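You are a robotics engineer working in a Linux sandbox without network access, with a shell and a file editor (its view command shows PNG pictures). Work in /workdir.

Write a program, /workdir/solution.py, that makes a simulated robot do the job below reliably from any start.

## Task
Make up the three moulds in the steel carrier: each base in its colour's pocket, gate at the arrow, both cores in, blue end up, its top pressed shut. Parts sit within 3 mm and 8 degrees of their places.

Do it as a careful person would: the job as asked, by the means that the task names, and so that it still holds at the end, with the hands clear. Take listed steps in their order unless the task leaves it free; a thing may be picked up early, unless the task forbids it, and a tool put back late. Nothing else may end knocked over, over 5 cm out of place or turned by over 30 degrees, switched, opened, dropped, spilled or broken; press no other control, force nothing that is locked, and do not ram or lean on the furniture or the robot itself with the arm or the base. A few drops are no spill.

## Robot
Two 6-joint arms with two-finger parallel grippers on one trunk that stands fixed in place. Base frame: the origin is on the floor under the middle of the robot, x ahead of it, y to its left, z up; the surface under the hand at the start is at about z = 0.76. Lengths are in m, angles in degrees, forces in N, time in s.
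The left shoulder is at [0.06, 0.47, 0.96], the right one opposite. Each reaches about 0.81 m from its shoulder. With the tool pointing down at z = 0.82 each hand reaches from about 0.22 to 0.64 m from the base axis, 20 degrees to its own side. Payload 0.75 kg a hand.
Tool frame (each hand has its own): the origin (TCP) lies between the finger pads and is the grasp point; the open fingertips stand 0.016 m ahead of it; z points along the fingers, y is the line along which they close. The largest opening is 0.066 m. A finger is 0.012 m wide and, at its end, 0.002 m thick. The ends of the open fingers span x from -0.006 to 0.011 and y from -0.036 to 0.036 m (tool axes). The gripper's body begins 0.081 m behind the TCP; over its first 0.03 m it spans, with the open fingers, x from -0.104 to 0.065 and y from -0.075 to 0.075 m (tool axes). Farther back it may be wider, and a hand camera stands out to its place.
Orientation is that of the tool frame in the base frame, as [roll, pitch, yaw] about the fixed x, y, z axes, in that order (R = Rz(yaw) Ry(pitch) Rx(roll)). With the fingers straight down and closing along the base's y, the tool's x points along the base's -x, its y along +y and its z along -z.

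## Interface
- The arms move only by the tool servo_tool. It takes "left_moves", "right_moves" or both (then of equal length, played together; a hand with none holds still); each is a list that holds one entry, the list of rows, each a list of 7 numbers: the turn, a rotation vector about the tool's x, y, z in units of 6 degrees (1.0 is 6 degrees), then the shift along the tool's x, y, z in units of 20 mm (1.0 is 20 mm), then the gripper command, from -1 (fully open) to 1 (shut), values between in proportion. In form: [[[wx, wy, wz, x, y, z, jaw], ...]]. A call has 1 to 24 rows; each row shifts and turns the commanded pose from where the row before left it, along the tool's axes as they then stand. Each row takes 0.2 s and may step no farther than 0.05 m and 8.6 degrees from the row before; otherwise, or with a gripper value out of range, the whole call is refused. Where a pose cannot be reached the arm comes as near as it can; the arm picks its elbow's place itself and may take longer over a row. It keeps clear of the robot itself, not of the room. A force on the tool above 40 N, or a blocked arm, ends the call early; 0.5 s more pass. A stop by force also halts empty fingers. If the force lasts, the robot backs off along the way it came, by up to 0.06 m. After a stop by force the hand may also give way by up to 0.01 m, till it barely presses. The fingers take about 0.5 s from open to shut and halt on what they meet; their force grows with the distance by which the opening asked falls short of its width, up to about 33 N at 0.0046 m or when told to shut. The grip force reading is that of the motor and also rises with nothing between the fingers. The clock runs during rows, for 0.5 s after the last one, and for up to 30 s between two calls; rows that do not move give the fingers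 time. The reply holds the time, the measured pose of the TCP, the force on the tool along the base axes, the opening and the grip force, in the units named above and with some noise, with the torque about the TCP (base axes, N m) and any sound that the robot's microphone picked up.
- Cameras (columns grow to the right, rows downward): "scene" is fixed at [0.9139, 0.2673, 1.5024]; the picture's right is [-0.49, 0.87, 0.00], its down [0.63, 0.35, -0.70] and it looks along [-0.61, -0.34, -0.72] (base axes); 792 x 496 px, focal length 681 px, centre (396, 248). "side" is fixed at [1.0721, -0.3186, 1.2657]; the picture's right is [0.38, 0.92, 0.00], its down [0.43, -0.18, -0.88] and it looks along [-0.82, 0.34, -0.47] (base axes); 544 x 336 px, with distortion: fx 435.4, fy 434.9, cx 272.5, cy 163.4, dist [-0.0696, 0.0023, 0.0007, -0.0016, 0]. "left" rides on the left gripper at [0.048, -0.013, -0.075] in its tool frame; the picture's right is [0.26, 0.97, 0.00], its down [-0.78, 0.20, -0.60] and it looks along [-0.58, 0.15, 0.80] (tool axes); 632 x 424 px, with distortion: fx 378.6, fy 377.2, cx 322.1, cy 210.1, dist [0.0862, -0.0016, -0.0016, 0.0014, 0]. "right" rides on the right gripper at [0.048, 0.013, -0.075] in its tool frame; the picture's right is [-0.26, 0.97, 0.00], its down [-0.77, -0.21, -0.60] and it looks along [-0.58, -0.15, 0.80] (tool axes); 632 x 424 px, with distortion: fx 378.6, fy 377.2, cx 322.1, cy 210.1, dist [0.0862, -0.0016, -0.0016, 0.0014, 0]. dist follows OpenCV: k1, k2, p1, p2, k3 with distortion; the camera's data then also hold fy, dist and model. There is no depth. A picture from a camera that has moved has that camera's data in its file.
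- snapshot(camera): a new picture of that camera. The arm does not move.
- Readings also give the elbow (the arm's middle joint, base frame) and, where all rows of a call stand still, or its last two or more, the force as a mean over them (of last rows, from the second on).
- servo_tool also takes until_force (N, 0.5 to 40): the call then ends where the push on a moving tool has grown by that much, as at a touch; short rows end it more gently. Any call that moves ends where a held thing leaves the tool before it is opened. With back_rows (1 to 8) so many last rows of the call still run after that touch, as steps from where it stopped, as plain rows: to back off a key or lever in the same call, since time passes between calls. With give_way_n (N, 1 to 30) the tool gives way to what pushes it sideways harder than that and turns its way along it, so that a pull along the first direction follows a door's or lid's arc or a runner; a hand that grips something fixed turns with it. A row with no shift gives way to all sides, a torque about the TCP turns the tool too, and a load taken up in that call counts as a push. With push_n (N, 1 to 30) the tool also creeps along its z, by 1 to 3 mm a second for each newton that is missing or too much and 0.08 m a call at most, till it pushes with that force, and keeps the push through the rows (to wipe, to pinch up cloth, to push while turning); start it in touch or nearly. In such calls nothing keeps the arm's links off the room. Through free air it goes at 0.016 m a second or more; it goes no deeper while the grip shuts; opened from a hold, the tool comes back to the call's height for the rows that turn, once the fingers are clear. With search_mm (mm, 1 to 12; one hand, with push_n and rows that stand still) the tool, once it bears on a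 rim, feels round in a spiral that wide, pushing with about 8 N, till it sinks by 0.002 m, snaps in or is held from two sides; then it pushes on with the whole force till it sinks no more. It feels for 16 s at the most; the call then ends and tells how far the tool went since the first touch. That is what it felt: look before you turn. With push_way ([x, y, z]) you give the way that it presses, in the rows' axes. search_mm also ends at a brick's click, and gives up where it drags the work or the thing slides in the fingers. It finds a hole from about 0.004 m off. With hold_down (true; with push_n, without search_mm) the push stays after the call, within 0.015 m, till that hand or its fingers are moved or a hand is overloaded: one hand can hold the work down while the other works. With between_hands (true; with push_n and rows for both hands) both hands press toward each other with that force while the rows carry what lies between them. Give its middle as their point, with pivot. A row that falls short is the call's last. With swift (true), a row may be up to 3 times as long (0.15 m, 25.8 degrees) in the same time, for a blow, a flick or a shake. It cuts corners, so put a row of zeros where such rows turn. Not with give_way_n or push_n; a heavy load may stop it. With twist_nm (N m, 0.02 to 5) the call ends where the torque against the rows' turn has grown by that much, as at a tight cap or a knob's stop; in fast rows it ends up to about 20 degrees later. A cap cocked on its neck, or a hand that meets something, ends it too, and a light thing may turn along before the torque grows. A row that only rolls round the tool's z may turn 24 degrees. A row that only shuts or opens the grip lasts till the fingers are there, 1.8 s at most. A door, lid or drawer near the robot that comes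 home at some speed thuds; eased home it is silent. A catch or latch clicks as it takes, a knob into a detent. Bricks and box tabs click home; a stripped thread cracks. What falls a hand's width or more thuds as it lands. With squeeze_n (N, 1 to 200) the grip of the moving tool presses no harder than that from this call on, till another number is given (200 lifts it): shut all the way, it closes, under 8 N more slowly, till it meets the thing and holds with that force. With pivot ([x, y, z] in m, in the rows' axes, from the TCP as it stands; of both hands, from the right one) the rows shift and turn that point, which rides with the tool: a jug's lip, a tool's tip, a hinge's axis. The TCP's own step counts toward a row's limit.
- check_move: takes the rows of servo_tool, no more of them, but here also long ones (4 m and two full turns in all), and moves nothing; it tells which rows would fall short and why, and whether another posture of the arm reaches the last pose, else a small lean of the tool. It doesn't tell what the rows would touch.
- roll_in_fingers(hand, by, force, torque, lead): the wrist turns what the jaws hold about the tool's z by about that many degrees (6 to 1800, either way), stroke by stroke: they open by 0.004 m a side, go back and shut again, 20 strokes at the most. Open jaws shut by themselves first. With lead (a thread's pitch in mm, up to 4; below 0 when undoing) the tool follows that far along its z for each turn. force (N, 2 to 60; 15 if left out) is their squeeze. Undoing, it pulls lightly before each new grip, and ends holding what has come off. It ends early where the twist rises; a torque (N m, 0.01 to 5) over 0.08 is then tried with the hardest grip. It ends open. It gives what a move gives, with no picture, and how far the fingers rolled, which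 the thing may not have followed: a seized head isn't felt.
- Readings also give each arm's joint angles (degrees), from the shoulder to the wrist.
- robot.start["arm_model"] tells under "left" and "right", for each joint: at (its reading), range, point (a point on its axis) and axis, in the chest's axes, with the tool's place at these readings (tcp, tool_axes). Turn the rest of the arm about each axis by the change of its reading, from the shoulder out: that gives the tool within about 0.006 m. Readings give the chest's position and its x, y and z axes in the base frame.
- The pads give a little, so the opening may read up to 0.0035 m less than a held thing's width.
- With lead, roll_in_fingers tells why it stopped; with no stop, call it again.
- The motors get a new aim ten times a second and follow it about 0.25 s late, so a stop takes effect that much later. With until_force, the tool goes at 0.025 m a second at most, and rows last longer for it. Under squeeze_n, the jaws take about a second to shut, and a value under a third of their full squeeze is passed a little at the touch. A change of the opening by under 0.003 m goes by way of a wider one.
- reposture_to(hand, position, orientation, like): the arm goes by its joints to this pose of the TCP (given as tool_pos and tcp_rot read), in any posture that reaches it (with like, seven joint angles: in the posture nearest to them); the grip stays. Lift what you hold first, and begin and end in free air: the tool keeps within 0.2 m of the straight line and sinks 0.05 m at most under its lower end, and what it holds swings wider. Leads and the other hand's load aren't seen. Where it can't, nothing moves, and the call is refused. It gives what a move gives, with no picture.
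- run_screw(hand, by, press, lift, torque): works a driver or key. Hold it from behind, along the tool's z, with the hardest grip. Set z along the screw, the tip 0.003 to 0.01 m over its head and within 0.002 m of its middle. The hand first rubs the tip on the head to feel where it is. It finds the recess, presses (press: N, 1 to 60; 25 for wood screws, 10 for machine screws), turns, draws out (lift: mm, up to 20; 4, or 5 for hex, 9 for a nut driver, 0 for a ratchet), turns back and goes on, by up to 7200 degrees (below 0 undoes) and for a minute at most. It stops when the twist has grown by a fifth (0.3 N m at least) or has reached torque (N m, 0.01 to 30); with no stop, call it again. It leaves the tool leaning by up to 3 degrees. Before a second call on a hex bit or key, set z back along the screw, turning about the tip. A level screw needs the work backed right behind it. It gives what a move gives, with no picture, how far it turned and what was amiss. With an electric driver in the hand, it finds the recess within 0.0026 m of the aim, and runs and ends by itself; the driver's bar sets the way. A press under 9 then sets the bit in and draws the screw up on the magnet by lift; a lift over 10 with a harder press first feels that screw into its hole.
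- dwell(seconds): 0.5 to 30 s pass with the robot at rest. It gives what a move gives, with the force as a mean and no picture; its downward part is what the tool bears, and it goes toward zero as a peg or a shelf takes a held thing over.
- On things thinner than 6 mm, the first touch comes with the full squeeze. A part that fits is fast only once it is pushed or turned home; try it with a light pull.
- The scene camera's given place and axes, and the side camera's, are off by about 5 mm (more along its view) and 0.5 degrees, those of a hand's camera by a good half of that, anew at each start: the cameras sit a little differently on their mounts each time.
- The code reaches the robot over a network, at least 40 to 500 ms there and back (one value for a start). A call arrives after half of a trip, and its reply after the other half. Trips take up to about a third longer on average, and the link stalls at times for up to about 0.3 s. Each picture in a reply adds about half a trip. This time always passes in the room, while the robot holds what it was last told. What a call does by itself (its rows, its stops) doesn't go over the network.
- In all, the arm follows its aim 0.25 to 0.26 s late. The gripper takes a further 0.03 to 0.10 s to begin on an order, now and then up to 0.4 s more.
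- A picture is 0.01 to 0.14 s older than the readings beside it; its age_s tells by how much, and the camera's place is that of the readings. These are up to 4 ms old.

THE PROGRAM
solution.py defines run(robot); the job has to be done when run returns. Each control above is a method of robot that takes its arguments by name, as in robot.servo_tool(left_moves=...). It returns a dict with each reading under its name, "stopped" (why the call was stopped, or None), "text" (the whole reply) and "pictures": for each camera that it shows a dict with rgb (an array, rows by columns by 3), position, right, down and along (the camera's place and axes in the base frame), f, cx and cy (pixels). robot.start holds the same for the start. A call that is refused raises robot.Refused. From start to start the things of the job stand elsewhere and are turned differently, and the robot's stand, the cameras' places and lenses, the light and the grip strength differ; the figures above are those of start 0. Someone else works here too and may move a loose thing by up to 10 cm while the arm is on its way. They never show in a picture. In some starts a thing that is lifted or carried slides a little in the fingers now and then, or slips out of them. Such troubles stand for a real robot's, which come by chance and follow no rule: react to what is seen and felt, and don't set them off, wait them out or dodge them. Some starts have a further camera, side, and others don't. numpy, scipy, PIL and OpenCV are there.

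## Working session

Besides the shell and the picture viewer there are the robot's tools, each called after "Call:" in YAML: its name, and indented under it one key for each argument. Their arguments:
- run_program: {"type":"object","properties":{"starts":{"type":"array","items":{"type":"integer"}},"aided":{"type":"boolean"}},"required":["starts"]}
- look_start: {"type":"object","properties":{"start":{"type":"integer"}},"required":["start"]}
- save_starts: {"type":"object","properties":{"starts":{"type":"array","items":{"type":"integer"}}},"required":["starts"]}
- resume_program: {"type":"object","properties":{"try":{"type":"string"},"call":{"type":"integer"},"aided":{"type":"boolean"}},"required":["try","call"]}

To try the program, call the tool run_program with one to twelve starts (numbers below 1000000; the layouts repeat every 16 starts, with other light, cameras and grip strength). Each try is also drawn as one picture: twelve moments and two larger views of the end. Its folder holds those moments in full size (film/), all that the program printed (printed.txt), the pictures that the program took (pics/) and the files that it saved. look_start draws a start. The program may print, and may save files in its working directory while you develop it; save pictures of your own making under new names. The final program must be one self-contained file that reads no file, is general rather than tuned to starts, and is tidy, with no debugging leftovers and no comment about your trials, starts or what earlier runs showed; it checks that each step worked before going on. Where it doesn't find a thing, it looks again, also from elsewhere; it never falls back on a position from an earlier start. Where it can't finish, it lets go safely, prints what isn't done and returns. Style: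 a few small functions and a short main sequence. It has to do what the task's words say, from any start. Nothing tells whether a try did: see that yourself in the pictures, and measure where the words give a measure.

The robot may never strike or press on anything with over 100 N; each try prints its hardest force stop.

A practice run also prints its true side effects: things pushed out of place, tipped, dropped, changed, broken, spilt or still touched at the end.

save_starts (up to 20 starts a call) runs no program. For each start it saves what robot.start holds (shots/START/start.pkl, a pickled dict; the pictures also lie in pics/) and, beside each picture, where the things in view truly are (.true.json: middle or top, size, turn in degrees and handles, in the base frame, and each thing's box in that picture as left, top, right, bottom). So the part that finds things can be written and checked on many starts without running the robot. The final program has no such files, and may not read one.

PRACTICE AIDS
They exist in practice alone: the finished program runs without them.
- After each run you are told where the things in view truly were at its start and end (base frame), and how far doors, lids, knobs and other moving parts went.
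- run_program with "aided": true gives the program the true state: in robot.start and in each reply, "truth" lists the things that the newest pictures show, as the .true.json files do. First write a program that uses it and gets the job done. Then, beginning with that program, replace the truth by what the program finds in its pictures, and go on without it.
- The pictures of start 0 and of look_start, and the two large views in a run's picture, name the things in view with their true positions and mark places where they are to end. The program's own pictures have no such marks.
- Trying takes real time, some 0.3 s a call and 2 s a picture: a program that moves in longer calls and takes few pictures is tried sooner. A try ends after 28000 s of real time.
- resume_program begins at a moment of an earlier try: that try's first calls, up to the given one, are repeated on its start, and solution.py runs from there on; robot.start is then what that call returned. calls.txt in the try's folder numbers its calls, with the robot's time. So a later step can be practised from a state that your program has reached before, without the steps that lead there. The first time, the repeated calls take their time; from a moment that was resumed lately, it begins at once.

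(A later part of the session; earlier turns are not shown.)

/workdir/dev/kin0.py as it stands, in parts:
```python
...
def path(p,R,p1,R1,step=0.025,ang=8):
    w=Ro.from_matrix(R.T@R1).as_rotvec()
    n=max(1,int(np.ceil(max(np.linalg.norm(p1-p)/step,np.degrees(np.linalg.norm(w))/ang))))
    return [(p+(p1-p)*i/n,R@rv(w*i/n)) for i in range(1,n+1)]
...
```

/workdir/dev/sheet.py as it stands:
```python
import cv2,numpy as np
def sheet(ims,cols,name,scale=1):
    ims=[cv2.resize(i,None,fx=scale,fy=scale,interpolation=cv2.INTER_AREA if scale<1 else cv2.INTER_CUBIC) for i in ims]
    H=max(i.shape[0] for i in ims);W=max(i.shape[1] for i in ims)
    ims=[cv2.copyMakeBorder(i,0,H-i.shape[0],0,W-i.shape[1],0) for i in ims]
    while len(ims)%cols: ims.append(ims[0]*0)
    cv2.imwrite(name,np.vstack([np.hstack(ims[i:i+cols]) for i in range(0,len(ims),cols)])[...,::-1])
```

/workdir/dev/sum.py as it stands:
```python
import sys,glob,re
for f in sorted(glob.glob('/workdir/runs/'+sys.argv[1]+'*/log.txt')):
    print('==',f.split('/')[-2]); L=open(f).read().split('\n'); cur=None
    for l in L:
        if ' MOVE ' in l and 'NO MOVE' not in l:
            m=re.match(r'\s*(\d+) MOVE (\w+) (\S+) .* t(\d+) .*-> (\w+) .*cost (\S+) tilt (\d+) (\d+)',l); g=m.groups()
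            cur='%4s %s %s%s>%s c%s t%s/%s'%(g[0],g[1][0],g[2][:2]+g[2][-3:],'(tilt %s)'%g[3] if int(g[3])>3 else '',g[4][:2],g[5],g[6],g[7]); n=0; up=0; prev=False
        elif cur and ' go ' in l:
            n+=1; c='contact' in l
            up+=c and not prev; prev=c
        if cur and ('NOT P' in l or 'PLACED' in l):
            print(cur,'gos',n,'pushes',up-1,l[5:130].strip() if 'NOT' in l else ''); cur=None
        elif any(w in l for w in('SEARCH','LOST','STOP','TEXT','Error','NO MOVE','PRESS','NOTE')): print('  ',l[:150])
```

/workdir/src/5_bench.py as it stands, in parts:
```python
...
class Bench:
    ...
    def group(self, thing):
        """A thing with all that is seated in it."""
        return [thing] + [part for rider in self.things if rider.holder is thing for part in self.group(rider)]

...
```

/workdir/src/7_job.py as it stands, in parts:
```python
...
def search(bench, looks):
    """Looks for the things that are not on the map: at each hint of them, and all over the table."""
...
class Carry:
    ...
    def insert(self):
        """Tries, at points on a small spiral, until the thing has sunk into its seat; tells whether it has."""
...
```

Call:
run_program:
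  starts: [33,37,39,26,28,29,30,31,34,35]
  aided: true

```text
start 33: the program ran to its end; ended at 1158 s after 777 calls; force stops 0; side effects: none; picture: runs/012_start33/film.png
truly, at the start (base frame, m): steel mould carrier middle [0.443, 0.195, 0.767], turned -89.0 degrees; pink mould base middle [0.332, 0.181, 0.774], turned -90.0 degrees; broad blue-tipped core middle [0.505, 0.026, 0.776], turned -139.0 degrees; narrow blue-tipped core middle [0.294, -0.037, 0.776], turned 83.0 degrees; brown mould base middle [0.324, 0.11, 0.774], turned -94.0 degrees; broad blue-tipped core middle [0.476, -0.065, 0.781], turned -90.0 degrees; narrow blue-tipped core middle [0.436, -0.065, 0.781], turned -90.0 degrees; purple mould base middle [0.442, 0.365, 0.774], turned 55.0 degrees; broad blue-tipped core middle [0.519, -0.171, 0.776], turned 24.0 degrees; narrow blue-tipped core middle [0.457, -0.185, 0.776], turned 120.0 degrees; pink mould top middle [0.391, -0.195, 0.77], turned 117.0 degrees; brown mould top middle [0.318, 0.041, 0.77], turned 80.0 degrees; purple mould top middle [0.428, 0.043, 0.77], turned -90.0 degrees; core stand middle [0.456, -0.065, 0.767], turned -90.0 degrees; bench scale tare button middle [0.584, -0.175, 0.779], slid to -0.0 (shut 0.0, open 0.002); rubber stamp middle [0.59, -0.29, 0.796], turned -84.0 degrees
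truly, at the end (base frame, m): steel mould carrier middle [0.444, 0.195, 0.767], turned -89.0 degrees; pink mould base middle [0.439, 0.269, 0.78], turned -89.0 degrees; broad blue-tipped core middle [0.448, 0.12, 0.79], turned -89.0 degrees; narrow blue-tipped core middle [0.425, 0.194, 0.79], turned -89.0 degrees; brown mould base middle [0.44, 0.194, 0.78], turned -89.0 degrees; broad blue-tipped core middle [0.447, 0.194, 0.79], turned 92.0 degrees; narrow blue-tipped core middle [0.424, 0.268, 0.79], turned -89.0 degrees; purple mould base middle [0.442, 0.12, 0.78], turned -89.0 degrees; broad blue-tipped core middle [0.445, 0.268, 0.79], turned -89.0 degrees; narrow blue-tipped core middle [0.427, 0.12, 0.79], turned -89.0 degrees; pink mould top middle [0.439, 0.269, 0.802], turned -89.0 degrees; brown mould top middle [0.44, 0.194, 0.802], turned -89.0 degrees; purple mould top middle [0.442, 0.12, 0.802], turned -88.0 degrees; power switch middle [0.545, 0.522, 0.964], turned to 90.0 degrees (shut 0.0, open 90.0); emergency stop middle [0.555, 0.513, 1.057], slid to 0.0 (shut 0.0, open 0.007); rubber stamp middle [0.59, -0.29, 0.796], turned -84.0 degrees
truly, parts that move: bench scale tare button slides from 0 (shut) to 2 (open) mm: -0 at the start, -0 to -0 on the way, -0 at the end; power switch turns from 0 (shut) to 90 (open) degrees: 90 at the start, 90 to 90 on the way, 90 at the end; emergency stop slides from 0 (shut) to 7 (open) mm: 0 at the start, 0 to 0 on the way, 0 at the end
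All three moulds are made up.
seated 12 cpu 92

start 37: the program ran to its end; ended at 1297 s after 908 calls; force stops 0; side effects: none; picture: runs/012_start37/film.png
truly, at the start (base frame, m): steel mould carrier middle [0.457, 0.038, 0.767], turned -98.0 degrees; pink mould base middle [0.326, 0.109, 0.774], turned 87.0 degrees; broad blue-tipped core middle [0.476, -0.125, 0.781], turned -90.0 degrees; narrow blue-tipped core middle [0.377, -0.133, 0.776], turned -147.0 degrees; brown mould base middle [0.332, 0.025, 0.774], turned -101.0 degrees; broad blue-tipped core middle [0.519, -0.126, 0.776], turned 107.0 degrees; narrow blue-tipped core middle [0.436, -0.165, 0.781], turned -90.0 degrees; purple mould base middle [0.375, 0.222, 0.774], turned 128.0 degrees; broad blue-tipped core middle [0.519, -0.205, 0.776], turned 167.0 degrees; narrow blue-tipped core middle [0.39, -0.196, 0.776], turned 29.0 degrees; pink mould top middle [0.416, -0.317, 0.77], turned 60.0 degrees; brown mould top middle [0.341, -0.067, 0.77], turned -18.0 degrees; purple mould top middle [0.316, -0.18, 0.77], turned -87.0 degrees; wax ring middle [0.596, 0.031, 0.767], turned -82.0 degrees; wax ring middle [0.591, -0.01, 0.767], turned -104.0 degrees; talc tin lid middle [0.595, 0.15, 0.778], turned -90.0 degrees
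truly, at the end (base frame, m): steel mould carrier middle [0.458, 0.037, 0.767], turned -98.0 degrees; pink mould base middle [0.465, 0.11, 0.78], turned -98.0 degrees; broad blue-tipped core middle [0.45, -0.036, 0.79], turned -98.0 degrees; narrow blue-tipped core middle [0.44, 0.04, 0.79], turned -97.0 degrees; brown mould base middle [0.455, 0.037, 0.78], turned -98.0 degrees; broad blue-tipped core middle [0.461, 0.036, 0.79], turned 82.0 degrees; narrow blue-tipped core middle [0.43, -0.032, 0.79], turned -97.0 degrees; purple mould base middle [0.445, -0.035, 0.78], turned -98.0 degrees; broad blue-tipped core middle [0.471, 0.109, 0.79], turned -97.0 degrees; narrow blue-tipped core middle [0.45, 0.113, 0.79], turned -97.0 degrees; pink mould top middle [0.465, 0.11, 0.802], turned -97.0 degrees; brown mould top middle [0.455, 0.037, 0.802], turned -97.0 degrees; purple mould top middle [0.445, -0.035, 0.802], turned -97.0 degrees; core stand middle [0.455, -0.165, 0.767], turned -90.0 degrees; bench scale tare button middle [0.584, -0.275, 0.779], slid to -0.0 (shut 0.0, open 0.002); rubber stamp middle [0.59, -0.39, 0.796], turned -84.0 degrees
truly, parts that move: bench scale tare button slides from 0 (shut) to 2 (open) mm: -0 at the start, -0 to -0 on the way, -0 at the end
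All three moulds are made up.
seated 12 cpu 99

start 39: the program ran to its end; ended at 1139 s after 652 calls; force stops 0; side effects: none; picture: runs/012_start39/film.png
truly, at the start (base frame, m): steel mould carrier middle [0.442, 0.149, 0.767], turned -93.0 degrees; pink mould base middle [0.329, 0.234, 0.774], turned -106.0 degrees; broad blue-tipped core middle [0.46, 0.006, 0.776], turned 101.0 degrees; narrow blue-tipped core middle [0.436, -0.025, 0.781], turned -90.0 degrees; brown mould base middle [0.318, 0.109, 0.774], turned -97.0 degrees; broad blue-tipped core middle [0.52, -0.068, 0.776], turned -150.0 degrees; narrow blue-tipped core middle [0.436, -0.065, 0.781], turned -90.0 degrees; purple mould base middle [0.36, 0.328, 0.774], turned 74.0 degrees; broad blue-tipped core middle [0.497, -0.163, 0.776], turned -154.0 degrees; narrow blue-tipped core middle [0.321, -0.166, 0.776], turned 67.0 degrees; pink mould top middle [0.373, -0.237, 0.77], turned -178.0 degrees; brown mould top middle [0.331, 0.027, 0.77], turned -92.0 degrees; purple mould top middle [0.312, -0.09, 0.77], turned -89.0 degrees; core stand middle [0.456, -0.065, 0.767], turned -90.0 degrees; wax ring middle [0.596, 0.131, 0.767], turned -82.0 degrees; wax ring middle [0.591, 0.09, 0.767], turned -104.0 degrees
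truly, at the end (base frame, m): steel mould carrier middle [0.443, 0.148, 0.767], turned -93.0 degrees; pink mould base middle [0.443, 0.221, 0.78], turned -93.0 degrees; broad blue-tipped core middle [0.446, 0.147, 0.79], turned 87.0 degrees; narrow blue-tipped core middle [0.428, 0.222, 0.79], turned 88.0 degrees; brown mould base middle [0.44, 0.148, 0.78], turned -93.0 degrees; broad blue-tipped core middle [0.442, 0.073, 0.79], turned -93.0 degrees; narrow blue-tipped core middle [0.421, 0.074, 0.79], turned -94.0 degrees; purple mould base middle [0.436, 0.074, 0.78], turned -93.0 degrees; broad blue-tipped core middle [0.45, 0.221, 0.79], turned 87.0 degrees; narrow blue-tipped core middle [0.425, 0.148, 0.79], turned 87.0 degrees; pink mould top middle [0.443, 0.221, 0.802], turned -92.0 degrees; brown mould top middle [0.44, 0.148, 0.802], turned -93.0 degrees; purple mould top middle [0.436, 0.074, 0.802], turned -94.0 degrees; emergency stop middle [0.555, 0.513, 1.057], slid to 0.0 (shut 0.0, open 0.007); rubber stamp middle [0.59, -0.29, 0.796], turned -84.0 degrees; talc tin lid middle [0.595, 0.25, 0.778], turned -90.0 degrees
truly, parts that move: power switch turns from 0 (shut) to 90 (open) degrees: 90 at the start, 90 to 90 on the way, 90 at the end; emergency stop slides from 0 (shut) to 7 (open) mm: 0 at the start, 0 to 0 on the way, 0 at the end; bench scale tare button slides from 0 (shut) to 2 (open) mm: -0 at the start, -0 to -0 on the way, -0 at the end
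All three moulds are made up.
seated 12 cpu 89

start 26: the program ran to its end; ended at 1057 s after 707 calls; force stops 0; side effects: none; picture: runs/012_start26/film.png
truly, at the start (base frame, m): steel mould carrier middle [0.391, 0.107, 0.767], turned -90.0 degrees; pink mould base middle [0.272, 0.204, 0.774], turned -77.0 degrees; broad blue-tipped core middle [0.452, -0.059, 0.781], turned -97.0 degrees; narrow blue-tipped core middle [0.412, -0.054, 0.781], turned -97.0 degrees; brown mould base middle [0.278, 0.066, 0.774], turned 77.0 degrees; broad blue-tipped core middle [0.447, -0.098, 0.781], turned -97.0 degrees; narrow blue-tipped core middle [0.407, -0.094, 0.781], turned -97.0 degrees; purple mould base middle [0.342, 0.283, 0.774], turned -96.0 degrees; broad blue-tipped core middle [0.461, -0.241, 0.776], turned -112.0 degrees; narrow blue-tipped core middle [0.319, -0.18, 0.776], turned 2.0 degrees; pink mould top middle [0.337, -0.256, 0.77], turned -27.0 degrees; brown mould top middle [0.275, -0.023, 0.77], turned -92.0 degrees; purple mould top middle [0.306, -0.105, 0.77], turned -106.0 degrees; core stand middle [0.427, -0.096, 0.767], turned -97.0 degrees; bench scale tare button middle [0.534, -0.225, 0.779], slid to -0.0 (shut 0.0, open 0.002); rubber stamp middle [0.54, -0.34, 0.796], turned -84.0 degrees
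truly, at the end (base frame, m): steel mould carrier middle [0.391, 0.107, 0.767], turned -90.0 degrees; pink mould base middle [0.388, 0.18, 0.78], turned -90.0 degrees; broad blue-tipped core middle [0.394, 0.18, 0.79], turned 90.0 degrees; narrow blue-tipped core middle [0.373, 0.18, 0.79], turned 91.0 degrees; brown mould base middle [0.388, 0.106, 0.78], turned -90.0 degrees; broad blue-tipped core middle [0.394, 0.032, 0.79], turned -91.0 degrees; narrow blue-tipped core middle [0.373, 0.032, 0.79], turned -91.0 degrees; purple mould base middle [0.388, 0.032, 0.78], turned -90.0 degrees; broad blue-tipped core middle [0.394, 0.106, 0.79], turned -90.0 degrees; narrow blue-tipped core middle [0.373, 0.106, 0.79], turned 90.0 degrees; pink mould top middle [0.388, 0.18, 0.802], turned -89.0 degrees; brown mould top middle [0.388, 0.106, 0.802], turned -90.0 degrees; purple mould top middle [0.388, 0.032, 0.802], turned -90.0 degrees; rubber stamp middle [0.54, -0.34, 0.796], turned -84.0 degrees; bench scale tare button middle [0.534, -0.225, 0.779], slid to -0.0 (shut 0.0, open 0.002); core stand middle [0.425, -0.096, 0.767], turned -97.0 degrees
truly, parts that move: bench scale tare button slides from 0 (shut) to 2 (open) mm: -0 at the start, -0 to -0 on the way, -0 at the end; power switch turns from 0 (shut) to 90 (open) degrees: 90 at the start, 90 to 90 on the way, 90 at the end
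All three moulds are made up.
seated 12 cpu 79

start 28: the program ran to its end; ended at 1420 s after 1173 calls; force stops 0; side effects: none; picture: runs/012_start28/film.png
truly, at the start (base frame, m): steel mould carrier middle [0.448, 0.18, 0.767], turned -93.0 degrees; pink mould base middle [0.329, 0.196, 0.774], turned -83.0 degrees; broad blue-tipped core middle [0.476, -0.025, 0.781], turned -90.0 degrees; narrow blue-tipped core middle [0.406, -0.019, 0.776], turned 45.0 degrees; brown mould base middle [0.321, 0.11, 0.774], turned 157.0 degrees; broad blue-tipped core middle [0.403, 0.032, 0.776], turned -84.0 degrees; narrow blue-tipped core middle [0.436, -0.065, 0.781], turned -90.0 degrees; purple mould base middle [0.341, 0.276, 0.774], turned -77.0 degrees; broad blue-tipped core middle [0.476, -0.105, 0.781], turned -90.0 degrees; narrow blue-tipped core middle [0.329, -0.031, 0.776], turned -114.0 degrees; pink mould top middle [0.352, -0.267, 0.77], turned 89.0 degrees; brown mould top middle [0.317, 0.017, 0.77], turned -92.0 degrees; purple mould top middle [0.326, -0.102, 0.77], turned -103.0 degrees; core stand middle [0.456, -0.065, 0.767], turned -90.0 degrees; bench scale tare button middle [0.584, -0.175, 0.779], slid to -0.0 (shut 0.0, open 0.002); wax ring middle [0.596, 0.131, 0.767], turned -82.0 degrees
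truly, at the end (base frame, m): steel mould carrier middle [0.442, 0.16, 0.767], turned -99.0 degrees; pink mould base middle [0.45, 0.233, 0.78], turned -99.0 degrees; broad blue-tipped core middle [0.432, 0.085, 0.79], turned -99.0 degrees; narrow blue-tipped core middle [0.424, 0.162, 0.79], turned 81.0 degrees; brown mould base middle [0.438, 0.16, 0.78], turned -99.0 degrees; broad blue-tipped core middle [0.456, 0.231, 0.79], turned -99.0 degrees; narrow blue-tipped core middle [0.412, 0.089, 0.79], turned -100.0 degrees; purple mould base middle [0.426, 0.086, 0.78], turned -99.0 degrees; broad blue-tipped core middle [0.444, 0.158, 0.79], turned 81.0 degrees; narrow blue-tipped core middle [0.435, 0.235, 0.79], turned 80.0 degrees; pink mould top middle [0.45, 0.233, 0.802], turned -99.0 degrees; brown mould top middle [0.438, 0.16, 0.802], turned -99.0 degrees; purple mould top middle [0.426, 0.086, 0.802], turned -100.0 degrees; rubber stamp middle [0.59, -0.29, 0.796], turned -84.0 degrees; core stand middle [0.456, -0.066, 0.767], turned -90.0 degrees; talc tin lid middle [0.595, 0.25, 0.778], turned -90.0 degrees
truly, parts that move: bench scale tare button slides from 0 (shut) to 2 (open) mm: -0 at the start, -0 to -0 on the way, -0 at the end
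All three moulds are made up.
seated 12 cpu 99

start 29: the program ran to its end; ended at 1596 s after 795 calls; force stops 0; side effects: none; picture: runs/012_start29/film.png
truly, at the start (base frame, m): steel mould carrier middle [0.399, 0.126, 0.767], turned -93.0 degrees; pink mould base middle [0.279, 0.189, 0.774], turned -89.0 degrees; broad blue-tipped core middle [0.426, -0.075, 0.781], turned -90.0 degrees; narrow blue-tipped core middle [0.386, -0.075, 0.781], turned -90.0 degrees; brown mould base middle [0.284, 0.052, 0.774], turned -76.0 degrees; broad blue-tipped core middle [0.47, -0.059, 0.776], turned -98.0 degrees; narrow blue-tipped core middle [0.359, -0.02, 0.776], turned -134.0 degrees; purple mould base middle [0.319, 0.362, 0.774], turned -108.0 degrees; broad blue-tipped core middle [0.472, -0.116, 0.776], turned -74.0 degrees; narrow blue-tipped core middle [0.315, -0.157, 0.776], turned 96.0 degrees; pink mould top middle [0.299, -0.25, 0.77], turned -102.0 degrees; brown mould top middle [0.275, -0.042, 0.77], turned -85.0 degrees; purple mould top middle [0.318, -0.107, 0.77], turned -91.0 degrees; core stand middle [0.406, -0.115, 0.767], turned -90.0 degrees; bench scale tare button middle [0.534, -0.225, 0.779], slid to -0.0 (shut 0.0, open 0.002); talc tin lid middle [0.545, 0.2, 0.778], turned -90.0 degrees
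truly, at the end (base frame, m): steel mould carrier middle [0.399, 0.125, 0.767], turned -93.0 degrees; pink mould base middle [0.4, 0.199, 0.78], turned -93.0 degrees; broad blue-tipped core middle [0.397, 0.051, 0.79], turned -93.0 degrees; narrow blue-tipped core middle [0.377, 0.052, 0.79], turned -93.0 degrees; brown mould base middle [0.284, 0.052, 0.774], turned -76.0 degrees; broad blue-tipped core middle [0.47, -0.059, 0.776], turned -98.0 degrees; narrow blue-tipped core middle [0.385, 0.2, 0.79], turned -93.0 degrees; purple mould base middle [0.391, 0.051, 0.78], turned -93.0 degrees; broad blue-tipped core middle [0.406, 0.198, 0.79], turned -93.0 degrees; narrow blue-tipped core middle [0.315, -0.157, 0.776], turned 96.0 degrees; pink mould top middle [0.4, 0.198, 0.803], turned -93.0 degrees; brown mould top middle [0.275, -0.042, 0.77], turned -85.0 degrees; purple mould top middle [0.391, 0.051, 0.802], turned -94.0 degrees; power switch middle [0.495, 0.472, 0.964], turned to 90.0 degrees (shut 0.0, open 90.0); emergency stop middle [0.505, 0.463, 1.057], slid to 0.0 (shut 0.0, open 0.007); zero key middle [0.543, 0.513, 0.963], slid to -0.0 (shut 0.0, open 0.002)
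truly, parts that move: bench scale tare button slides from 0 (shut) to 2 (open) mm: -0 at the start, -0 to -0 on the way, -0 at the end; power switch turns from 0 (shut) to 90 (open) degrees: 90 at the start, 90 to 90 on the way, 90 at the end; emergency stop slides from 0 (shut) to 7 (open) mm: 0 at the start, 0 to 0 on the way, 0 at the end; zero key slides from 0 (shut) to 2 (open) mm: -0 at the start, -0 to -0 on the way, -0 at the end; heat key slides from 0 (shut) to 2 (open) mm: -0 at the start, -0 to -0 on the way, -0 at the end
Not done: brown base not in its pocket; no broad core in the brown base; no narrow core in the brown base; brown top not pressed shut
seated 8 cpu 114

start 30: the program ran to its end; ended at 1037 s after 737 calls; force stops 0; side effects: none; picture: runs/012_start30/film.png
truly, at the start (base frame, m): steel mould carrier middle [0.458, 0.136, 0.767], turned -88.0 degrees; pink mould base middle [0.338, 0.19, 0.774], turned 11.0 degrees; broad blue-tipped core middle [0.466, -0.032, 0.781], turned -89.0 degrees; narrow blue-tipped core middle [0.426, -0.032, 0.781], turned -89.0 degrees; brown mould base middle [0.335, 0.095, 0.774], turned -99.0 degrees; broad blue-tipped core middle [0.514, -0.048, 0.776], turned -20.0 degrees; narrow blue-tipped core middle [0.426, -0.072, 0.781], turned -89.0 degrees; purple mould base middle [0.458, 0.357, 0.774], turned -73.0 degrees; broad blue-tipped core middle [0.511, -0.194, 0.776], turned -149.0 degrees; narrow blue-tipped core middle [0.474, -0.172, 0.776], turned -108.0 degrees; pink mould top middle [0.423, -0.227, 0.77], turned -84.0 degrees; brown mould top middle [0.356, 0.023, 0.77], turned -84.0 degrees; purple mould top middle [0.357, -0.102, 0.77], turned 4.0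 degrees; core stand middle [0.446, -0.072, 0.767], turned -89.0 degrees; bench scale tare button middle [0.584, -0.175, 0.779], slid to -0.0 (shut 0.0, open 0.002); rubber stamp middle [0.59, -0.29, 0.796], turned -84.0 degrees
truly, at the end (base frame, m): steel mould carrier middle [0.459, 0.136, 0.767], turned -88.0 degrees; pink mould base middle [0.453, 0.209, 0.78], turned -88.0 degrees; broad blue-tipped core middle [0.461, 0.135, 0.79], turned -88.0 degrees; narrow blue-tipped core middle [0.439, 0.208, 0.79], turned 91.0 degrees; brown mould base middle [0.455, 0.135, 0.78], turned -88.0 degrees; broad blue-tipped core middle [0.464, 0.061, 0.79], turned -87.0 degrees; narrow blue-tipped core middle [0.443, 0.06, 0.79], turned -88.0 degrees; purple mould base middle [0.458, 0.061, 0.78], turned -88.0 degrees; broad blue-tipped core middle [0.46, 0.209, 0.79], turned 92.0 degrees; narrow blue-tipped core middle [0.441, 0.134, 0.79], turned -88.0 degrees; pink mould top middle [0.453, 0.209, 0.802], turned -89.0 degrees; brown mould top middle [0.455, 0.135, 0.802], turned -88.0 degrees; purple mould top middle [0.458, 0.061, 0.802], turned -88.0 degrees; power switch middle [0.545, 0.522, 0.964], turned to 90.0 degrees (shut 0.0, open 90.0); emergency stop middle [0.555, 0.513, 1.057], slid to 0.0 (shut 0.0, open 0.007); rubber stamp middle [0.59, -0.29, 0.796], turned -84.0 degrees
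truly, parts that move: bench scale tare button slides from 0 (shut) to 2 (open) mm: -0 at the start, -0 to -0 on the way, -0 at the end; power switch turns from 0 (shut) to 90 (open) degrees: 90 at the start, 90 to 90 on the way, 90 at the end; emergency stop slides from 0 (shut) to 7 (open) mm: 0 at the start, 0 to 0 on the way, 0 at the end
All three moulds are made up.
seated 12 cpu 90

start 31: the program ran to its end; ended at 1014 s after 650 calls; force stops 0; side effects: none; picture: runs/012_start31/film.png
truly, at the start (base frame, m): steel mould carrier middle [0.503, 0.205, 0.767], turned -94.0 degrees; pink mould base middle [0.383, 0.267, 0.774], turned -83.0 degrees; broad blue-tipped core middle [0.564, 0.052, 0.776], turned 42.0 degrees; narrow blue-tipped core middle [0.38, 0.036, 0.776], turned 157.0 degrees; brown mould base middle [0.381, 0.157, 0.774], turned -95.0 degrees; broad blue-tipped core middle [0.526, -0.015, 0.781], turned -90.0 degrees; narrow blue-tipped core middle [0.349, 0.036, 0.776], turned -7.0 degrees; purple mould base middle [0.442, 0.406, 0.774], turned 91.0 degrees; broad blue-tipped core middle [0.53, -0.122, 0.776], turned -32.0 degrees; narrow blue-tipped core middle [0.536, -0.175, 0.776], turned -89.0 degrees; pink mould top middle [0.399, -0.14, 0.77], turned -97.0 degrees; brown mould top middle [0.394, 0.09, 0.77], turned -94.0 degrees; purple mould top middle [0.379, -0.031, 0.77], turned -86.0 degrees; core stand middle [0.506, -0.015, 0.767], turned -90.0 degrees; bench scale tare button middle [0.634, -0.125, 0.779], slid to -0.0 (shut 0.0, open 0.002); rubber stamp middle [0.64, -0.24, 0.796], turned -84.0 degrees
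truly, at the end (base frame, m): steel mould carrier middle [0.504, 0.204, 0.767], turned -94.0 degrees; pink mould base middle [0.505, 0.278, 0.78], turned -94.0 degrees; broad blue-tipped core middle [0.502, 0.129, 0.79], turned 86.0 degrees; narrow blue-tipped core middle [0.48, 0.13, 0.79], turned -94.0 degrees; brown mould base middle [0.5, 0.204, 0.78], turned -94.0 degrees; broad blue-tipped core middle [0.512, 0.277, 0.79], turned -94.0 degrees; narrow blue-tipped core middle [0.486, 0.205, 0.79], turned -94.0 degrees; purple mould base middle [0.495, 0.13, 0.78], turned -94.0 degrees; broad blue-tipped core middle [0.506, 0.204, 0.79], turned -94.0 degrees; narrow blue-tipped core middle [0.49, 0.279, 0.79], turned 86.0 degrees; pink mould top middle [0.505, 0.278, 0.802], turned -92.0 degrees; brown mould top middle [0.5, 0.204, 0.802], turned -94.0 degrees; purple mould top middle [0.495, 0.13, 0.802], turned -94.0 degrees; emergency stop middle [0.605, 0.563, 1.057], slid to 0.0 (shut 0.0, open 0.007); talc tin lid middle [0.645, 0.3, 0.778], turned -90.0 degrees; rubber stamp middle [0.64, -0.24, 0.796], turned -84.0 degrees
truly, parts that move: bench scale tare button slides from 0 (shut) to 2 (open) mm: -0 at the start, -0 to -0 on the way, -0 at the end; emergency stop slides from 0 (shut) to 7 (open) mm: 0 at the start, 0 to 0 on the way, 0 at the end
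All three moulds are made up.
seated 12 cpu 83

start 34: the program ran to its end; ended at 981 s after 758 calls; force stops 0; side effects: none; picture: runs/012_start34/film.png
truly, at the start (base frame, m): steel mould carrier middle [0.407, 0.102, 0.767], turned 83.0 degrees; pink mould base middle [0.267, 0.152, 0.774], turned -74.0 degrees; broad blue-tipped core middle [0.447, -0.074, 0.781], turned -95.0 degrees; narrow blue-tipped core middle [0.351, -0.055, 0.776], turned 48.0 degrees; brown mould base middle [0.289, 0.067, 0.774], turned -84.0 degrees; broad blue-tipped core middle [0.444, -0.114, 0.781], turned -95.0 degrees; narrow blue-tipped core middle [0.344, -0.145, 0.776], turned 98.0 degrees; purple mould base middle [0.27, 0.252, 0.774], turned 79.0 degrees; broad blue-tipped core middle [0.39, -0.234, 0.776], turned 48.0 degrees; narrow blue-tipped core middle [0.347, -0.197, 0.776], turned 174.0 degrees; pink mould top middle [0.286, -0.214, 0.77], turned 1.0 degrees; brown mould top middle [0.277, -0.031, 0.77], turned -81.0 degrees; purple mould top middle [0.264, -0.112, 0.77], turned -99.0 degrees; rubber stamp middle [0.54, -0.34, 0.796], turned -84.0 degrees; bench scale tare button middle [0.534, -0.225, 0.779], slid to -0.0 (shut 0.0, open 0.002); core stand middle [0.424, -0.112, 0.767], turned -95.0 degrees
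truly, at the end (base frame, m): steel mould carrier middle [0.407, 0.101, 0.767], turned 83.0 degrees; pink mould base middle [0.403, 0.027, 0.78], turned 83.0 degrees; broad blue-tipped core middle [0.406, 0.101, 0.79], turned -97.0 degrees; narrow blue-tipped core middle [0.435, 0.172, 0.79], turned -97.0 degrees; brown mould base middle [0.412, 0.1, 0.78], turned 83.0 degrees; broad blue-tipped core middle [0.397, 0.027, 0.79], turned -96.0 degrees; narrow blue-tipped core middle [0.427, 0.098, 0.79], turned 83.0 degrees; purple mould base middle [0.421, 0.173, 0.78], turned 83.0 degrees; broad blue-tipped core middle [0.415, 0.175, 0.79], turned -97.0 degrees; narrow blue-tipped core middle [0.418, 0.025, 0.79], turned -98.0 degrees; pink mould top middle [0.403, 0.027, 0.802], turned 83.0 degrees; brown mould top middle [0.412, 0.1, 0.802], turned 84.0 degrees; purple mould top middle [0.421, 0.173, 0.802], turned 83.0 degrees; power switch middle [0.495, 0.472, 0.964], turned to 90.0 degrees (shut 0.0, open 90.0); emergency stop middle [0.505, 0.463, 1.057], slid to 0.0 (shut 0.0, open 0.007); heat key middle [0.547, 0.51, 0.989], slid to -0.0 (shut 0.0, open 0.002)
truly, parts that move: bench scale tare button slides from 0 (shut) to 2 (open) mm: -0 at the start, -0 to -0 on the way, -0 at the end; power switch turns from 0 (shut) to 90 (open) degrees: 90 at the start, 90 to 90 on the way, 90 at the end; emergency stop slides from 0 (shut) to 7 (open) mm: 0 at the start, 0 to 0 on the way, 0 at the end; heat key slides from 0 (shut) to 2 (open) mm: -0 at the start, -0 to -0 on the way, -0 at the end
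All three moulds are made up.
seated 12 cpu 73

start 35: the program ran to its end; ended at 1016 s after 716 calls; force stops 0; side effects: none; picture: runs/012_start35/film.png
truly, at the start (base frame, m): steel mould carrier middle [0.422, 0.131, 0.767], turned -90.0 degrees; pink mould base middle [0.324, 0.158, 0.774], turned 165.0 degrees; broad blue-tipped core middle [0.426, -0.075, 0.781], turned -90.0 degrees; narrow blue-tipped core middle [0.386, -0.075, 0.781], turned -90.0 degrees; brown mould base middle [0.319, 0.01, 0.774], turned -77.0 degrees; broad blue-tipped core middle [0.471, -0.088, 0.776], turned -71.0 degrees; narrow blue-tipped core middle [0.317, -0.066, 0.776], turned -75.0 degrees; purple mould base middle [0.279, 0.327, 0.774], turned -62.0 degrees; broad blue-tipped core middle [0.414, -0.229, 0.776], turned -79.0 degrees; narrow blue-tipped core middle [0.455, -0.22, 0.776], turned 156.0 degrees; pink mould top middle [0.29, -0.233, 0.77], turned 121.0 degrees; brown mould top middle [0.239, -0.024, 0.77], turned 9.0 degrees; purple mould top middle [0.306, -0.146, 0.77], turned -81.0 degrees; core stand middle [0.406, -0.115, 0.767], turned -90.0 degrees; bench scale tare button middle [0.534, -0.225, 0.779], slid to -0.0 (shut 0.0, open 0.002); rubber stamp middle [0.54, -0.34, 0.796], turned -84.0 degrees
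truly, at the end (base frame, m): steel mould carrier middle [0.422, 0.131, 0.767], turned -90.0 degrees; pink mould base middle [0.42, 0.204, 0.78], turned -90.0 degrees; broad blue-tipped core middle [0.425, 0.13, 0.79], turned -88.0 degrees; narrow blue-tipped core middle [0.404, 0.057, 0.79], turned -90.0 degrees; brown mould base middle [0.419, 0.13, 0.78], turned -90.0 degrees; broad blue-tipped core middle [0.425, 0.056, 0.79], turned 90.0 degrees; narrow blue-tipped core middle [0.405, 0.205, 0.79], turned -91.0 degrees; purple mould base middle [0.419, 0.056, 0.78], turned -90.0 degrees; broad blue-tipped core middle [0.426, 0.204, 0.79], turned -90.0 degrees; narrow blue-tipped core middle [0.404, 0.13, 0.79], turned 90.0 degrees; pink mould top middle [0.42, 0.204, 0.802], turned -90.0 degrees; brown mould top middle [0.419, 0.13, 0.802], turned -90.0 degrees; purple mould top middle [0.419, 0.056, 0.803], turned -92.0 degrees; power switch middle [0.495, 0.472, 0.964], turned to 90.0 degrees (shut 0.0, open 90.0); emergency stop middle [0.505, 0.463, 1.057], slid to 0.0 (shut 0.0, open 0.007); zero key middle [0.543, 0.513, 0.963], slid to -0.0 (shut 0.0, open 0.002)
truly, parts that move: bench scale tare button slides from 0 (shut) to 2 (open) mm: -0 at the start, -0 to -0 on the way, -0 at the end; power switch turns from 0 (shut) to 90 (open) degrees: 90 at the start, 90 to 90 on the way, 90 at the end; emergency stop slides from 0 (shut) to 7 (open) mm: 0 at the start, 0 to 0 on the way, 0 at the end; zero key slides from 0 (shut) to 2 (open) mm: -0 at the start, -0 to -0 on the way, -0 at the end
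All three moulds are made up.
seated 12 cpu 83
```

```bash
cd /workdir; python3 dev/sum.py 012_start29 | cut -c1-170 | head -40; grep -h PRESS runs/012*/log.txt | sed -E 's/ +/ /g' | cut -c1-150
```

```text
== 012_start29
  90 l ba/br>st c1.76 t0/0 gos 1 pushes -1 NOT PICKED
    108 SEARCH ['brown'] 0.290 -0.039 0.13
    122 SEARCH ['brown'] 0.295 0.061 0.13
    129 SEARCH ['brown'] 0.254 -0.014 0.13
    143 SEARCH ['brown'] 0.290 -0.039 0.13
    153 SEARCH ['brown'] 0.295 0.061 0.13
    160 SEARCH ['brown'] 0.254 -0.014 0.13
    173 SEARCH ['brown'] 0.420 0.000 0.21
    188 SEARCH ['brown'] 0.300 0.000 0.21
 197 l ba/pi>st c1.77 t1/0 gos 16 pushes 1 
    228 SEARCH ['brown'] 0.399 0.131 0.13
    230 SEARCH ['brown'] 0.399 0.131 0.13
    237 SEARCH ['brown'] 0.420 -0.120 0.21
    249 SEARCH ['brown'] 0.540 0.000 0.21
    253 SEARCH ['brown'] 0.300 -0.120 0.21
    261 SEARCH ['brown'] 0.300 0.120 0.21
    275 SEARCH ['brown'] 0.540 -0.120 0.21
    287 SEARCH ['brown'] 0.540 0.120 0.21
 294 l ba/pu>st c1.82 t1/0 gos 18 pushes 1 
    329 SEARCH ['brown'] 0.420 -0.240 0.21
    338 SEARCH ['brown'] 0.420 0.240 0.21
    344 SEARCH ['brown'] 0.300 -0.240 0.21
    348 SEARCH ['brown'] 0.300 0.240 0.21
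    353 SEARCH ['brown'] 0.540 -0.240 0.21
    359 SEARCH ['brown'] 0.540 0.240 0.21
    366 SEARCH ['brown'] 0.420 -0.360 0.21
    374 SEARCH ['brown'] 0.420 0.360 0.21
 381 l na/bl>pi c1.37 t0/0 gos 20 pushes 1 
    418 SEARCH ['brown'] 0.300 -0.360 0.21
    426 SEARCH ['brown'] 0.300 0.360 0.21
    438 SEARCH ['brown'] 0.540 -0.360 0.21
    447 SEARCH ['brown'] 0.540 0.360 0.21
    453 SEARCH ['brown'] 0.320 0.460 0.21
    462 SEARCH ['brown'] 0.320 -0.460 0.21
    474 SEARCH ['brown'] 0.399 0.131 0.13
    482 SEARCH ['brown'] 0.290 -0.039 0.13
 489 r na/bl>pu c1.48 t10/10 gos 22 pushes 1 
    525 SEARCH ['brown'] 0.295 0.061 0.13
    539 SEARCH ['brown'] 0.254 -0.014 0.13
1009 PRESS brown True 0.99 [ 0.1 0. -0. 0.1 -0. 0. ] TRUE tilt 0 yaw -90.0 z 42 rel [ 0. 0.] est [-0. -0.1] z 42.5
1029 PRESS purple True 0.99 [ 0.1 -0.1 0.2 -1.6 0.3 -1.1] TRUE tilt 0 yaw -90.0 z 42 rel [ 0. 0.] est [ 0.3 1.6] z 42.6
1054 PRESS pink True 1.00 [-0.1 -0. -0. -0.1 0.2 -0.4] TRUE tilt 0 yaw -89.0 z 42 rel [ 0. 0.] est [ 0.2 0.2] z 42.7
1372 PRESS brown True 0.98 [ 0.4 0. 0.1 -0. 0. 0.1] TRUE tilt 0 yaw -99.0 z 42 rel [ 0. 0.] est [-0.1 0. ] z 43.2
1394 PRESS purple True 0.99 [ 0.3 0.1 -0.1 -0.3 0.1 0.6] TRUE tilt 0 yaw -100.0 z 42 rel [ 0. 0.] est [ 0. 0.3] z 43.3
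1410 PRESS pink True 1.00 [ 0.3 -0.1 0.1 0. 0.1 -0.1] TRUE tilt 0 yaw -99.0 z 42 rel [ 0. 0.] est [ 0.1 -0. ] z 43.2
1336 PRESS purple True 0.99 [ 0.2 -0.2 0.3 -0.6 -0.4 1.5] TRUE tilt 0 yaw -94.0 z 42 rel [ 0. 0.] est [-0.5 0.6] z 42.6
1357 PRESS pink True 1.00 [-0. -0.1 0.1 -0.1 -0.6 1. ] TRUE tilt 0 yaw -93.0 z 43 rel [ 0. -1.] est [-0.6 0.2] z 44.0
 976 PRESS brown True 0.98 [ 0.2 -0. 0.1 -0. 0.2 0.3] TRUE tilt 0 yaw -88.0 z 42 rel [ 0. 0.] est [ 0.1 0. ] z 42.7
 990 PRESS pink True 1.00 [ 0. -0. 0.1 -0.1 0.1 0.3] TRUE tilt 0 yaw -89.0 z 42 rel [ 0. 0.] est [ 0. 0.1] z 42.0
1012 PRESS purple False 0.99 [ 0.3 -0.1 -0.1 -0.2 0.3 0.7] TRUE tilt 0 yaw -88.0 z 42 rel [ 0. 0.] est [ 0.2 0.3] z 43.1
1027 PRESS purple True 0.99 [ 0.4 -0.1 -0.1 -0.2 0.4 0.8] TRUE tilt 0 yaw -88.0 z 42 rel [ 0. 0.] est [ 0.3 0.3] z 43.1
 970 PRESS brown True 0.98 [ 0.3 0.2 -0. -0.1 0.1 -0. ] TRUE tilt 0 yaw -94.0 z 42 rel [ 0. 0.] est [ 0. 0.1] z 43.1
 989 PRESS purple True 1.00 [ 0.2 -0. 0. 0. 0. -0. ] TRUE tilt 0 yaw -94.0 z 42 rel [ 0. 0.] est [-0.1 0. ] z 42.9
1008 PRESS pink True 0.99 [-0.1 -0.1 0. -0.1 -0.1 0.3] TRUE tilt 0 yaw -92.0 z 42 rel [ 0. 0.] est [-0.1 0.1] z 43.2
1116 PRESS brown True 0.99 [ 0. -0.3 0. 0.1 -0. 0.1] TRUE tilt 0 yaw -89.0 z 42 rel [ 0. 0.] est [-0. -0.1] z 42.6
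1135 PRESS purple True 1.00 [-0.2 -0.1 0.2 0.6 -0.4 0.7] TRUE tilt 0 yaw -88.0 z 42 rel [ 0. 0.] est [-0.4 -0.6] z 42.6
1150 PRESS pink True 0.88 [-0.1 0.5 -0.2 -0.5 -0. 1. ] TRUE tilt 0 yaw -89.0 z 42 rel [ 0. 0.] est [-0. 0.4] z 44.0
 921 PRESS brown True 0.82 [-0.1 0.2 0.1 -0.1 0. 0.2] TRUE tilt 0 yaw 83.0 z 42 rel [ 0. 0.] est [-0.1 -0.1] z 43.1
 941 PRESS pink False 0.83 [-0.2 0. -0. -0.1 -0. 0.1] TRUE tilt 0 yaw 83.0 z 42 rel [ 0. 0.] est [-0. -0.1] z 42.9
 955 PRESS purple True 0.83 [-0.1 0.3 -0.1 -0.1 -0. 0.2] TRUE tilt 0 yaw 83.0 z 42 rel [ 0. 0.] est [ 0. -0.] z 43.3
 976 PRESS pink True 0.82 [-0.2 -0. 0. -0.1 -0.1 0.3] TRUE tilt 0 yaw 83.0 z 42 rel [ 0. 0.] est [ 0. -0.1] z 43.2
 976 PRESS brown True 0.96 [ 0.3 -0.8 -0.1 0.4 0. 0.6] TRUE tilt 0 yaw -90.0 z 42 rel [ 0. 0.] est [-0. -0.2] z 44.0
 991 PRESS pink True 0.97 [ 0.2 -0.8 -0.2 0.2 0. 0.2] TRUE tilt 0 yaw -90.0 z 42 rel [ 0. 0.] est [-0. -0.] z 43.7
1011 PRESS purple True 0.96 [ 0.1 -0.4 -0.2 -1.8 -0.8 1.1] TRUE tilt 0 yaw -92.0 z 43 rel [ 0. 0.] est [-0.8 1.9] z 44.1
1233 PRESS purple True 0.99 [ 0. -0.2 -0.2 -0.2 0. 0.5] TRUE tilt 0 yaw -97.0 z 42 rel [ 0. 0.] est [ 0. 0.2] z 42.7
1268 PRESS pink True 0.98 [ 0. -0.5 0. -0.6 0.1 -0.2] TRUE tilt 0 yaw -97.0 z 42 rel [ 0. 0.] est [ 0.1 0.7] z 43.1
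1291 PRESS brown True 0.99 [-0. -0.2 -0.2 -0.3 0.1 0.2] TRUE tilt 0 yaw -97.0 z 42 rel [ 0. 0.] est [ 0.2 0.2] z 42.3
1077 PRESS brown True 0.97 [ 0.2 -0. -0. -0. 0.2 -0.2] TRUE tilt 0 yaw -93.0 z 42 rel [ 0. 0.] est [ 0.1 0. ] z 43.3
1110 PRESS purple True 0.99 [ 0.3 -0.1 -0. 0. 0.1 -0.2] TRUE tilt 0 yaw -93.0 z 42 rel [ 0. 0.] est [-0. 0.] z 43.1
1129 PRESS pink True 1.00 [ 0.3 0.2 0. -0. 0. 0.2] TRUE tilt 0 yaw -92.0 z 42 rel [ 0. 0.] est [-0. 0.1] z 43.5
```

```bash
cd /workdir; cat > dev/ins.py <<'E'
import glob,re,sys
for f in sorted(glob.glob('/workdir/runs/'+sys.argv[1]+'*/log.txt')):
    cur=None;out=[];prev=''
    for l in open(f):
        if ' MOVE ' in l and 'NO MOVE' not in l:
            m=re.match(r'\s*(\d+) MOVE (\w+) (\S+) .*-> (\w+)',l); cur=m.group(3)[:2] if m.group(4)!='spot' else None
            out.append('|'+cur+m.group(2)[0] if cur else '.')
        if ' go ' in l: prev=l
        if cur and ' miss ' in l and 'contact' in prev:
            v=[float(x) for x in re.search(r'\[(.*?)\]',l).group(1).split()]
            out.append('%.0f'%v[5])
        for w,s in (('NOT PICKED','NP'),('NOT PLACED','NPL'),('LOST','LOST'),('STOP','STOP'),('NOTE','SD'),('Error','ERR'),('SEARCH','s')):
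            if w in l: out.append(s)
    print(f.split('/')[-2][4:],' '.join(out).replace('-0','0').replace('s s s s','S4')[:420])
E
python3 dev/ins.py 012
```

```text
start26 |bal -1 |bal 1 |bal LOST NP S4 s s s |bal 3 3 3 |nar 15 17 16 16 15 0 |nal 13 1 |brr 16 15 15 0 . |nal 14 14 1 . |brl 0 . |brl 0 |tol 0 |tor 16 1 . |tol 0
start28 |bal 1 |bal 10 10 10 10 10 10 2 |bal 6 6 7 6 6 7 6 6 7 8 7 SD NPL |bal 13 11 13 5 5 5 5 5 4 5 4 4 7 6 10 11 SD NPL |bal 2 NPL s |brl NP |brl 3 3 3 NPL S4 s s s |nal 0 |nal NP |nal 0 |nar 0 . |brl NP |brl 0 . NP . |brl 0 |tol 1 |tol 0 . |tol 0
start29 |bal NP S4 S4 |bal 1 S4 S4 |bal 0 S4 S4 |nal 0 S4 S4 |nar 0 S4 S4 . S4 S4 |brl 0 S4 S4 . S4 S4 |brl 0 S4 S4 |tor 10 1 S4 S4 . S4 S4 |tol 0 S4 S4 S4 S4 S4 S4 S4 S4 S4 S4
start30 |bal 1 |bal 0 |bal 0 |nal 16 16 15 15 16 2 |brl 0 |nal 0 . |nal 14 14 -1 . |brl -1 . |brl 2 NPL s |tol 2 2 . NP . |tol 10 -1 . |tol 0
start31 S4 |bal 0 |bal LOST NP |bal 6 0 |bal 8 6 7 7 7 7 1 |nal 1 |nal 0 |brl 10 0 . |brl 1 . |nal 0 . |brl 1 |tol 1 |tol -1 . |tol 0
start33 s |bal 0 |bal 3 2 2 |bal 7 8 6 7 7 8 7 8 8 2 |nal 0 |brl 12 0 . |brl 1 . |nal 0 |nal 1 . |brl 0 |tol 2 |tol -2 . |tol 0
start34 |bal 0 |bal 2 |bal 2 |brr 4 1 |nal 16 15 15 16 14 7 6 NPL s s s |brr 16 14 11 7 1 . |brl 0 |nar -1 . |nal 16 16 15 15 15 15 18 16 15 15 16 15 10 19 19 17 18 1 NPL s |tol 10 1 |tor 0 |tol -1
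start35 |bal 9 9 10 2 |bal 0 |bal 3 2 3 |nal 15 -1 |nar 0 |brl 0 . |brl 0 . |nal 16 -1 . |brl 0 |tol 0 . |tol 1 . |tol 0
start37 S4 |bal 0 |bal 8 1 |bal 10 0 |nar 1 |brr 14 -1 |nar 0 . |nal -1 . |brl 19 18 19 19 18 19 19 17 19 17 SD NPL |brl 16 15 15 15 0 . |brl 0 |tor 3 2 . |tol 2 1 . |tol 2 1
start39 |bal 1 |bal 1 |bal 10 8 8 3 3 3 |nal 15 -1 |brl 2 |nar 0 . |nal 0 . |brl 0 . |brl 16 15 15 0 |tol 0 |tol NP |tol 4 0 . |tol 0
```

```bash
cd /workdir; awk '$1>=85 && $1<=130' runs/012_start29/log.txt | grep -v ' go ' | cut -c1-150 | grep -E 'base/br|identify|look 2[0-9]|LOST|MOVE'; python3 - <<'E'
import sys;sys.path.insert(0,'dev')
from sheet import *
r=lambda f:cv2.imread(f)[...,::-1]
sheet([r('runs/012_start29/o/%03d.jpg'%i) for i in (21,22,23,26)],2,'v/z.png',0.8)
E
```

```text
  90     NEW base/br [ 282.2   54.6   13.4] y-76 t1 s0.85
  90   look 20 topu 0.88[-0.1 -0.1  0.2] nabl 0.76[ 0.  -0.3 -0.7]
  90 MOVE left base/br [ 281.8   54.1   12.9] y-75 t0 s0.81 -> steel [ 391.8  129.2] cost 1.76 tilt 0 0 w46 q [-47. -42.  77.   2.  53. 134.] cpu 0.1
 108   look 21 babr 0.77[ 0.1 -0.1 -0.1]
 108     identify top/br [ 283.7   54.8   17.4] y-76 t178 s0.72 
 122   look 22 cast 1.00[ 0.8 -0.2 -0.1] tobr 0.82[ 0.3 -0.4  0. ]
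 129   look 23 cast 0.95[ 0.1  0.  -0.5] tobr 0.66[-2.1 -0.5 -0.9]
```

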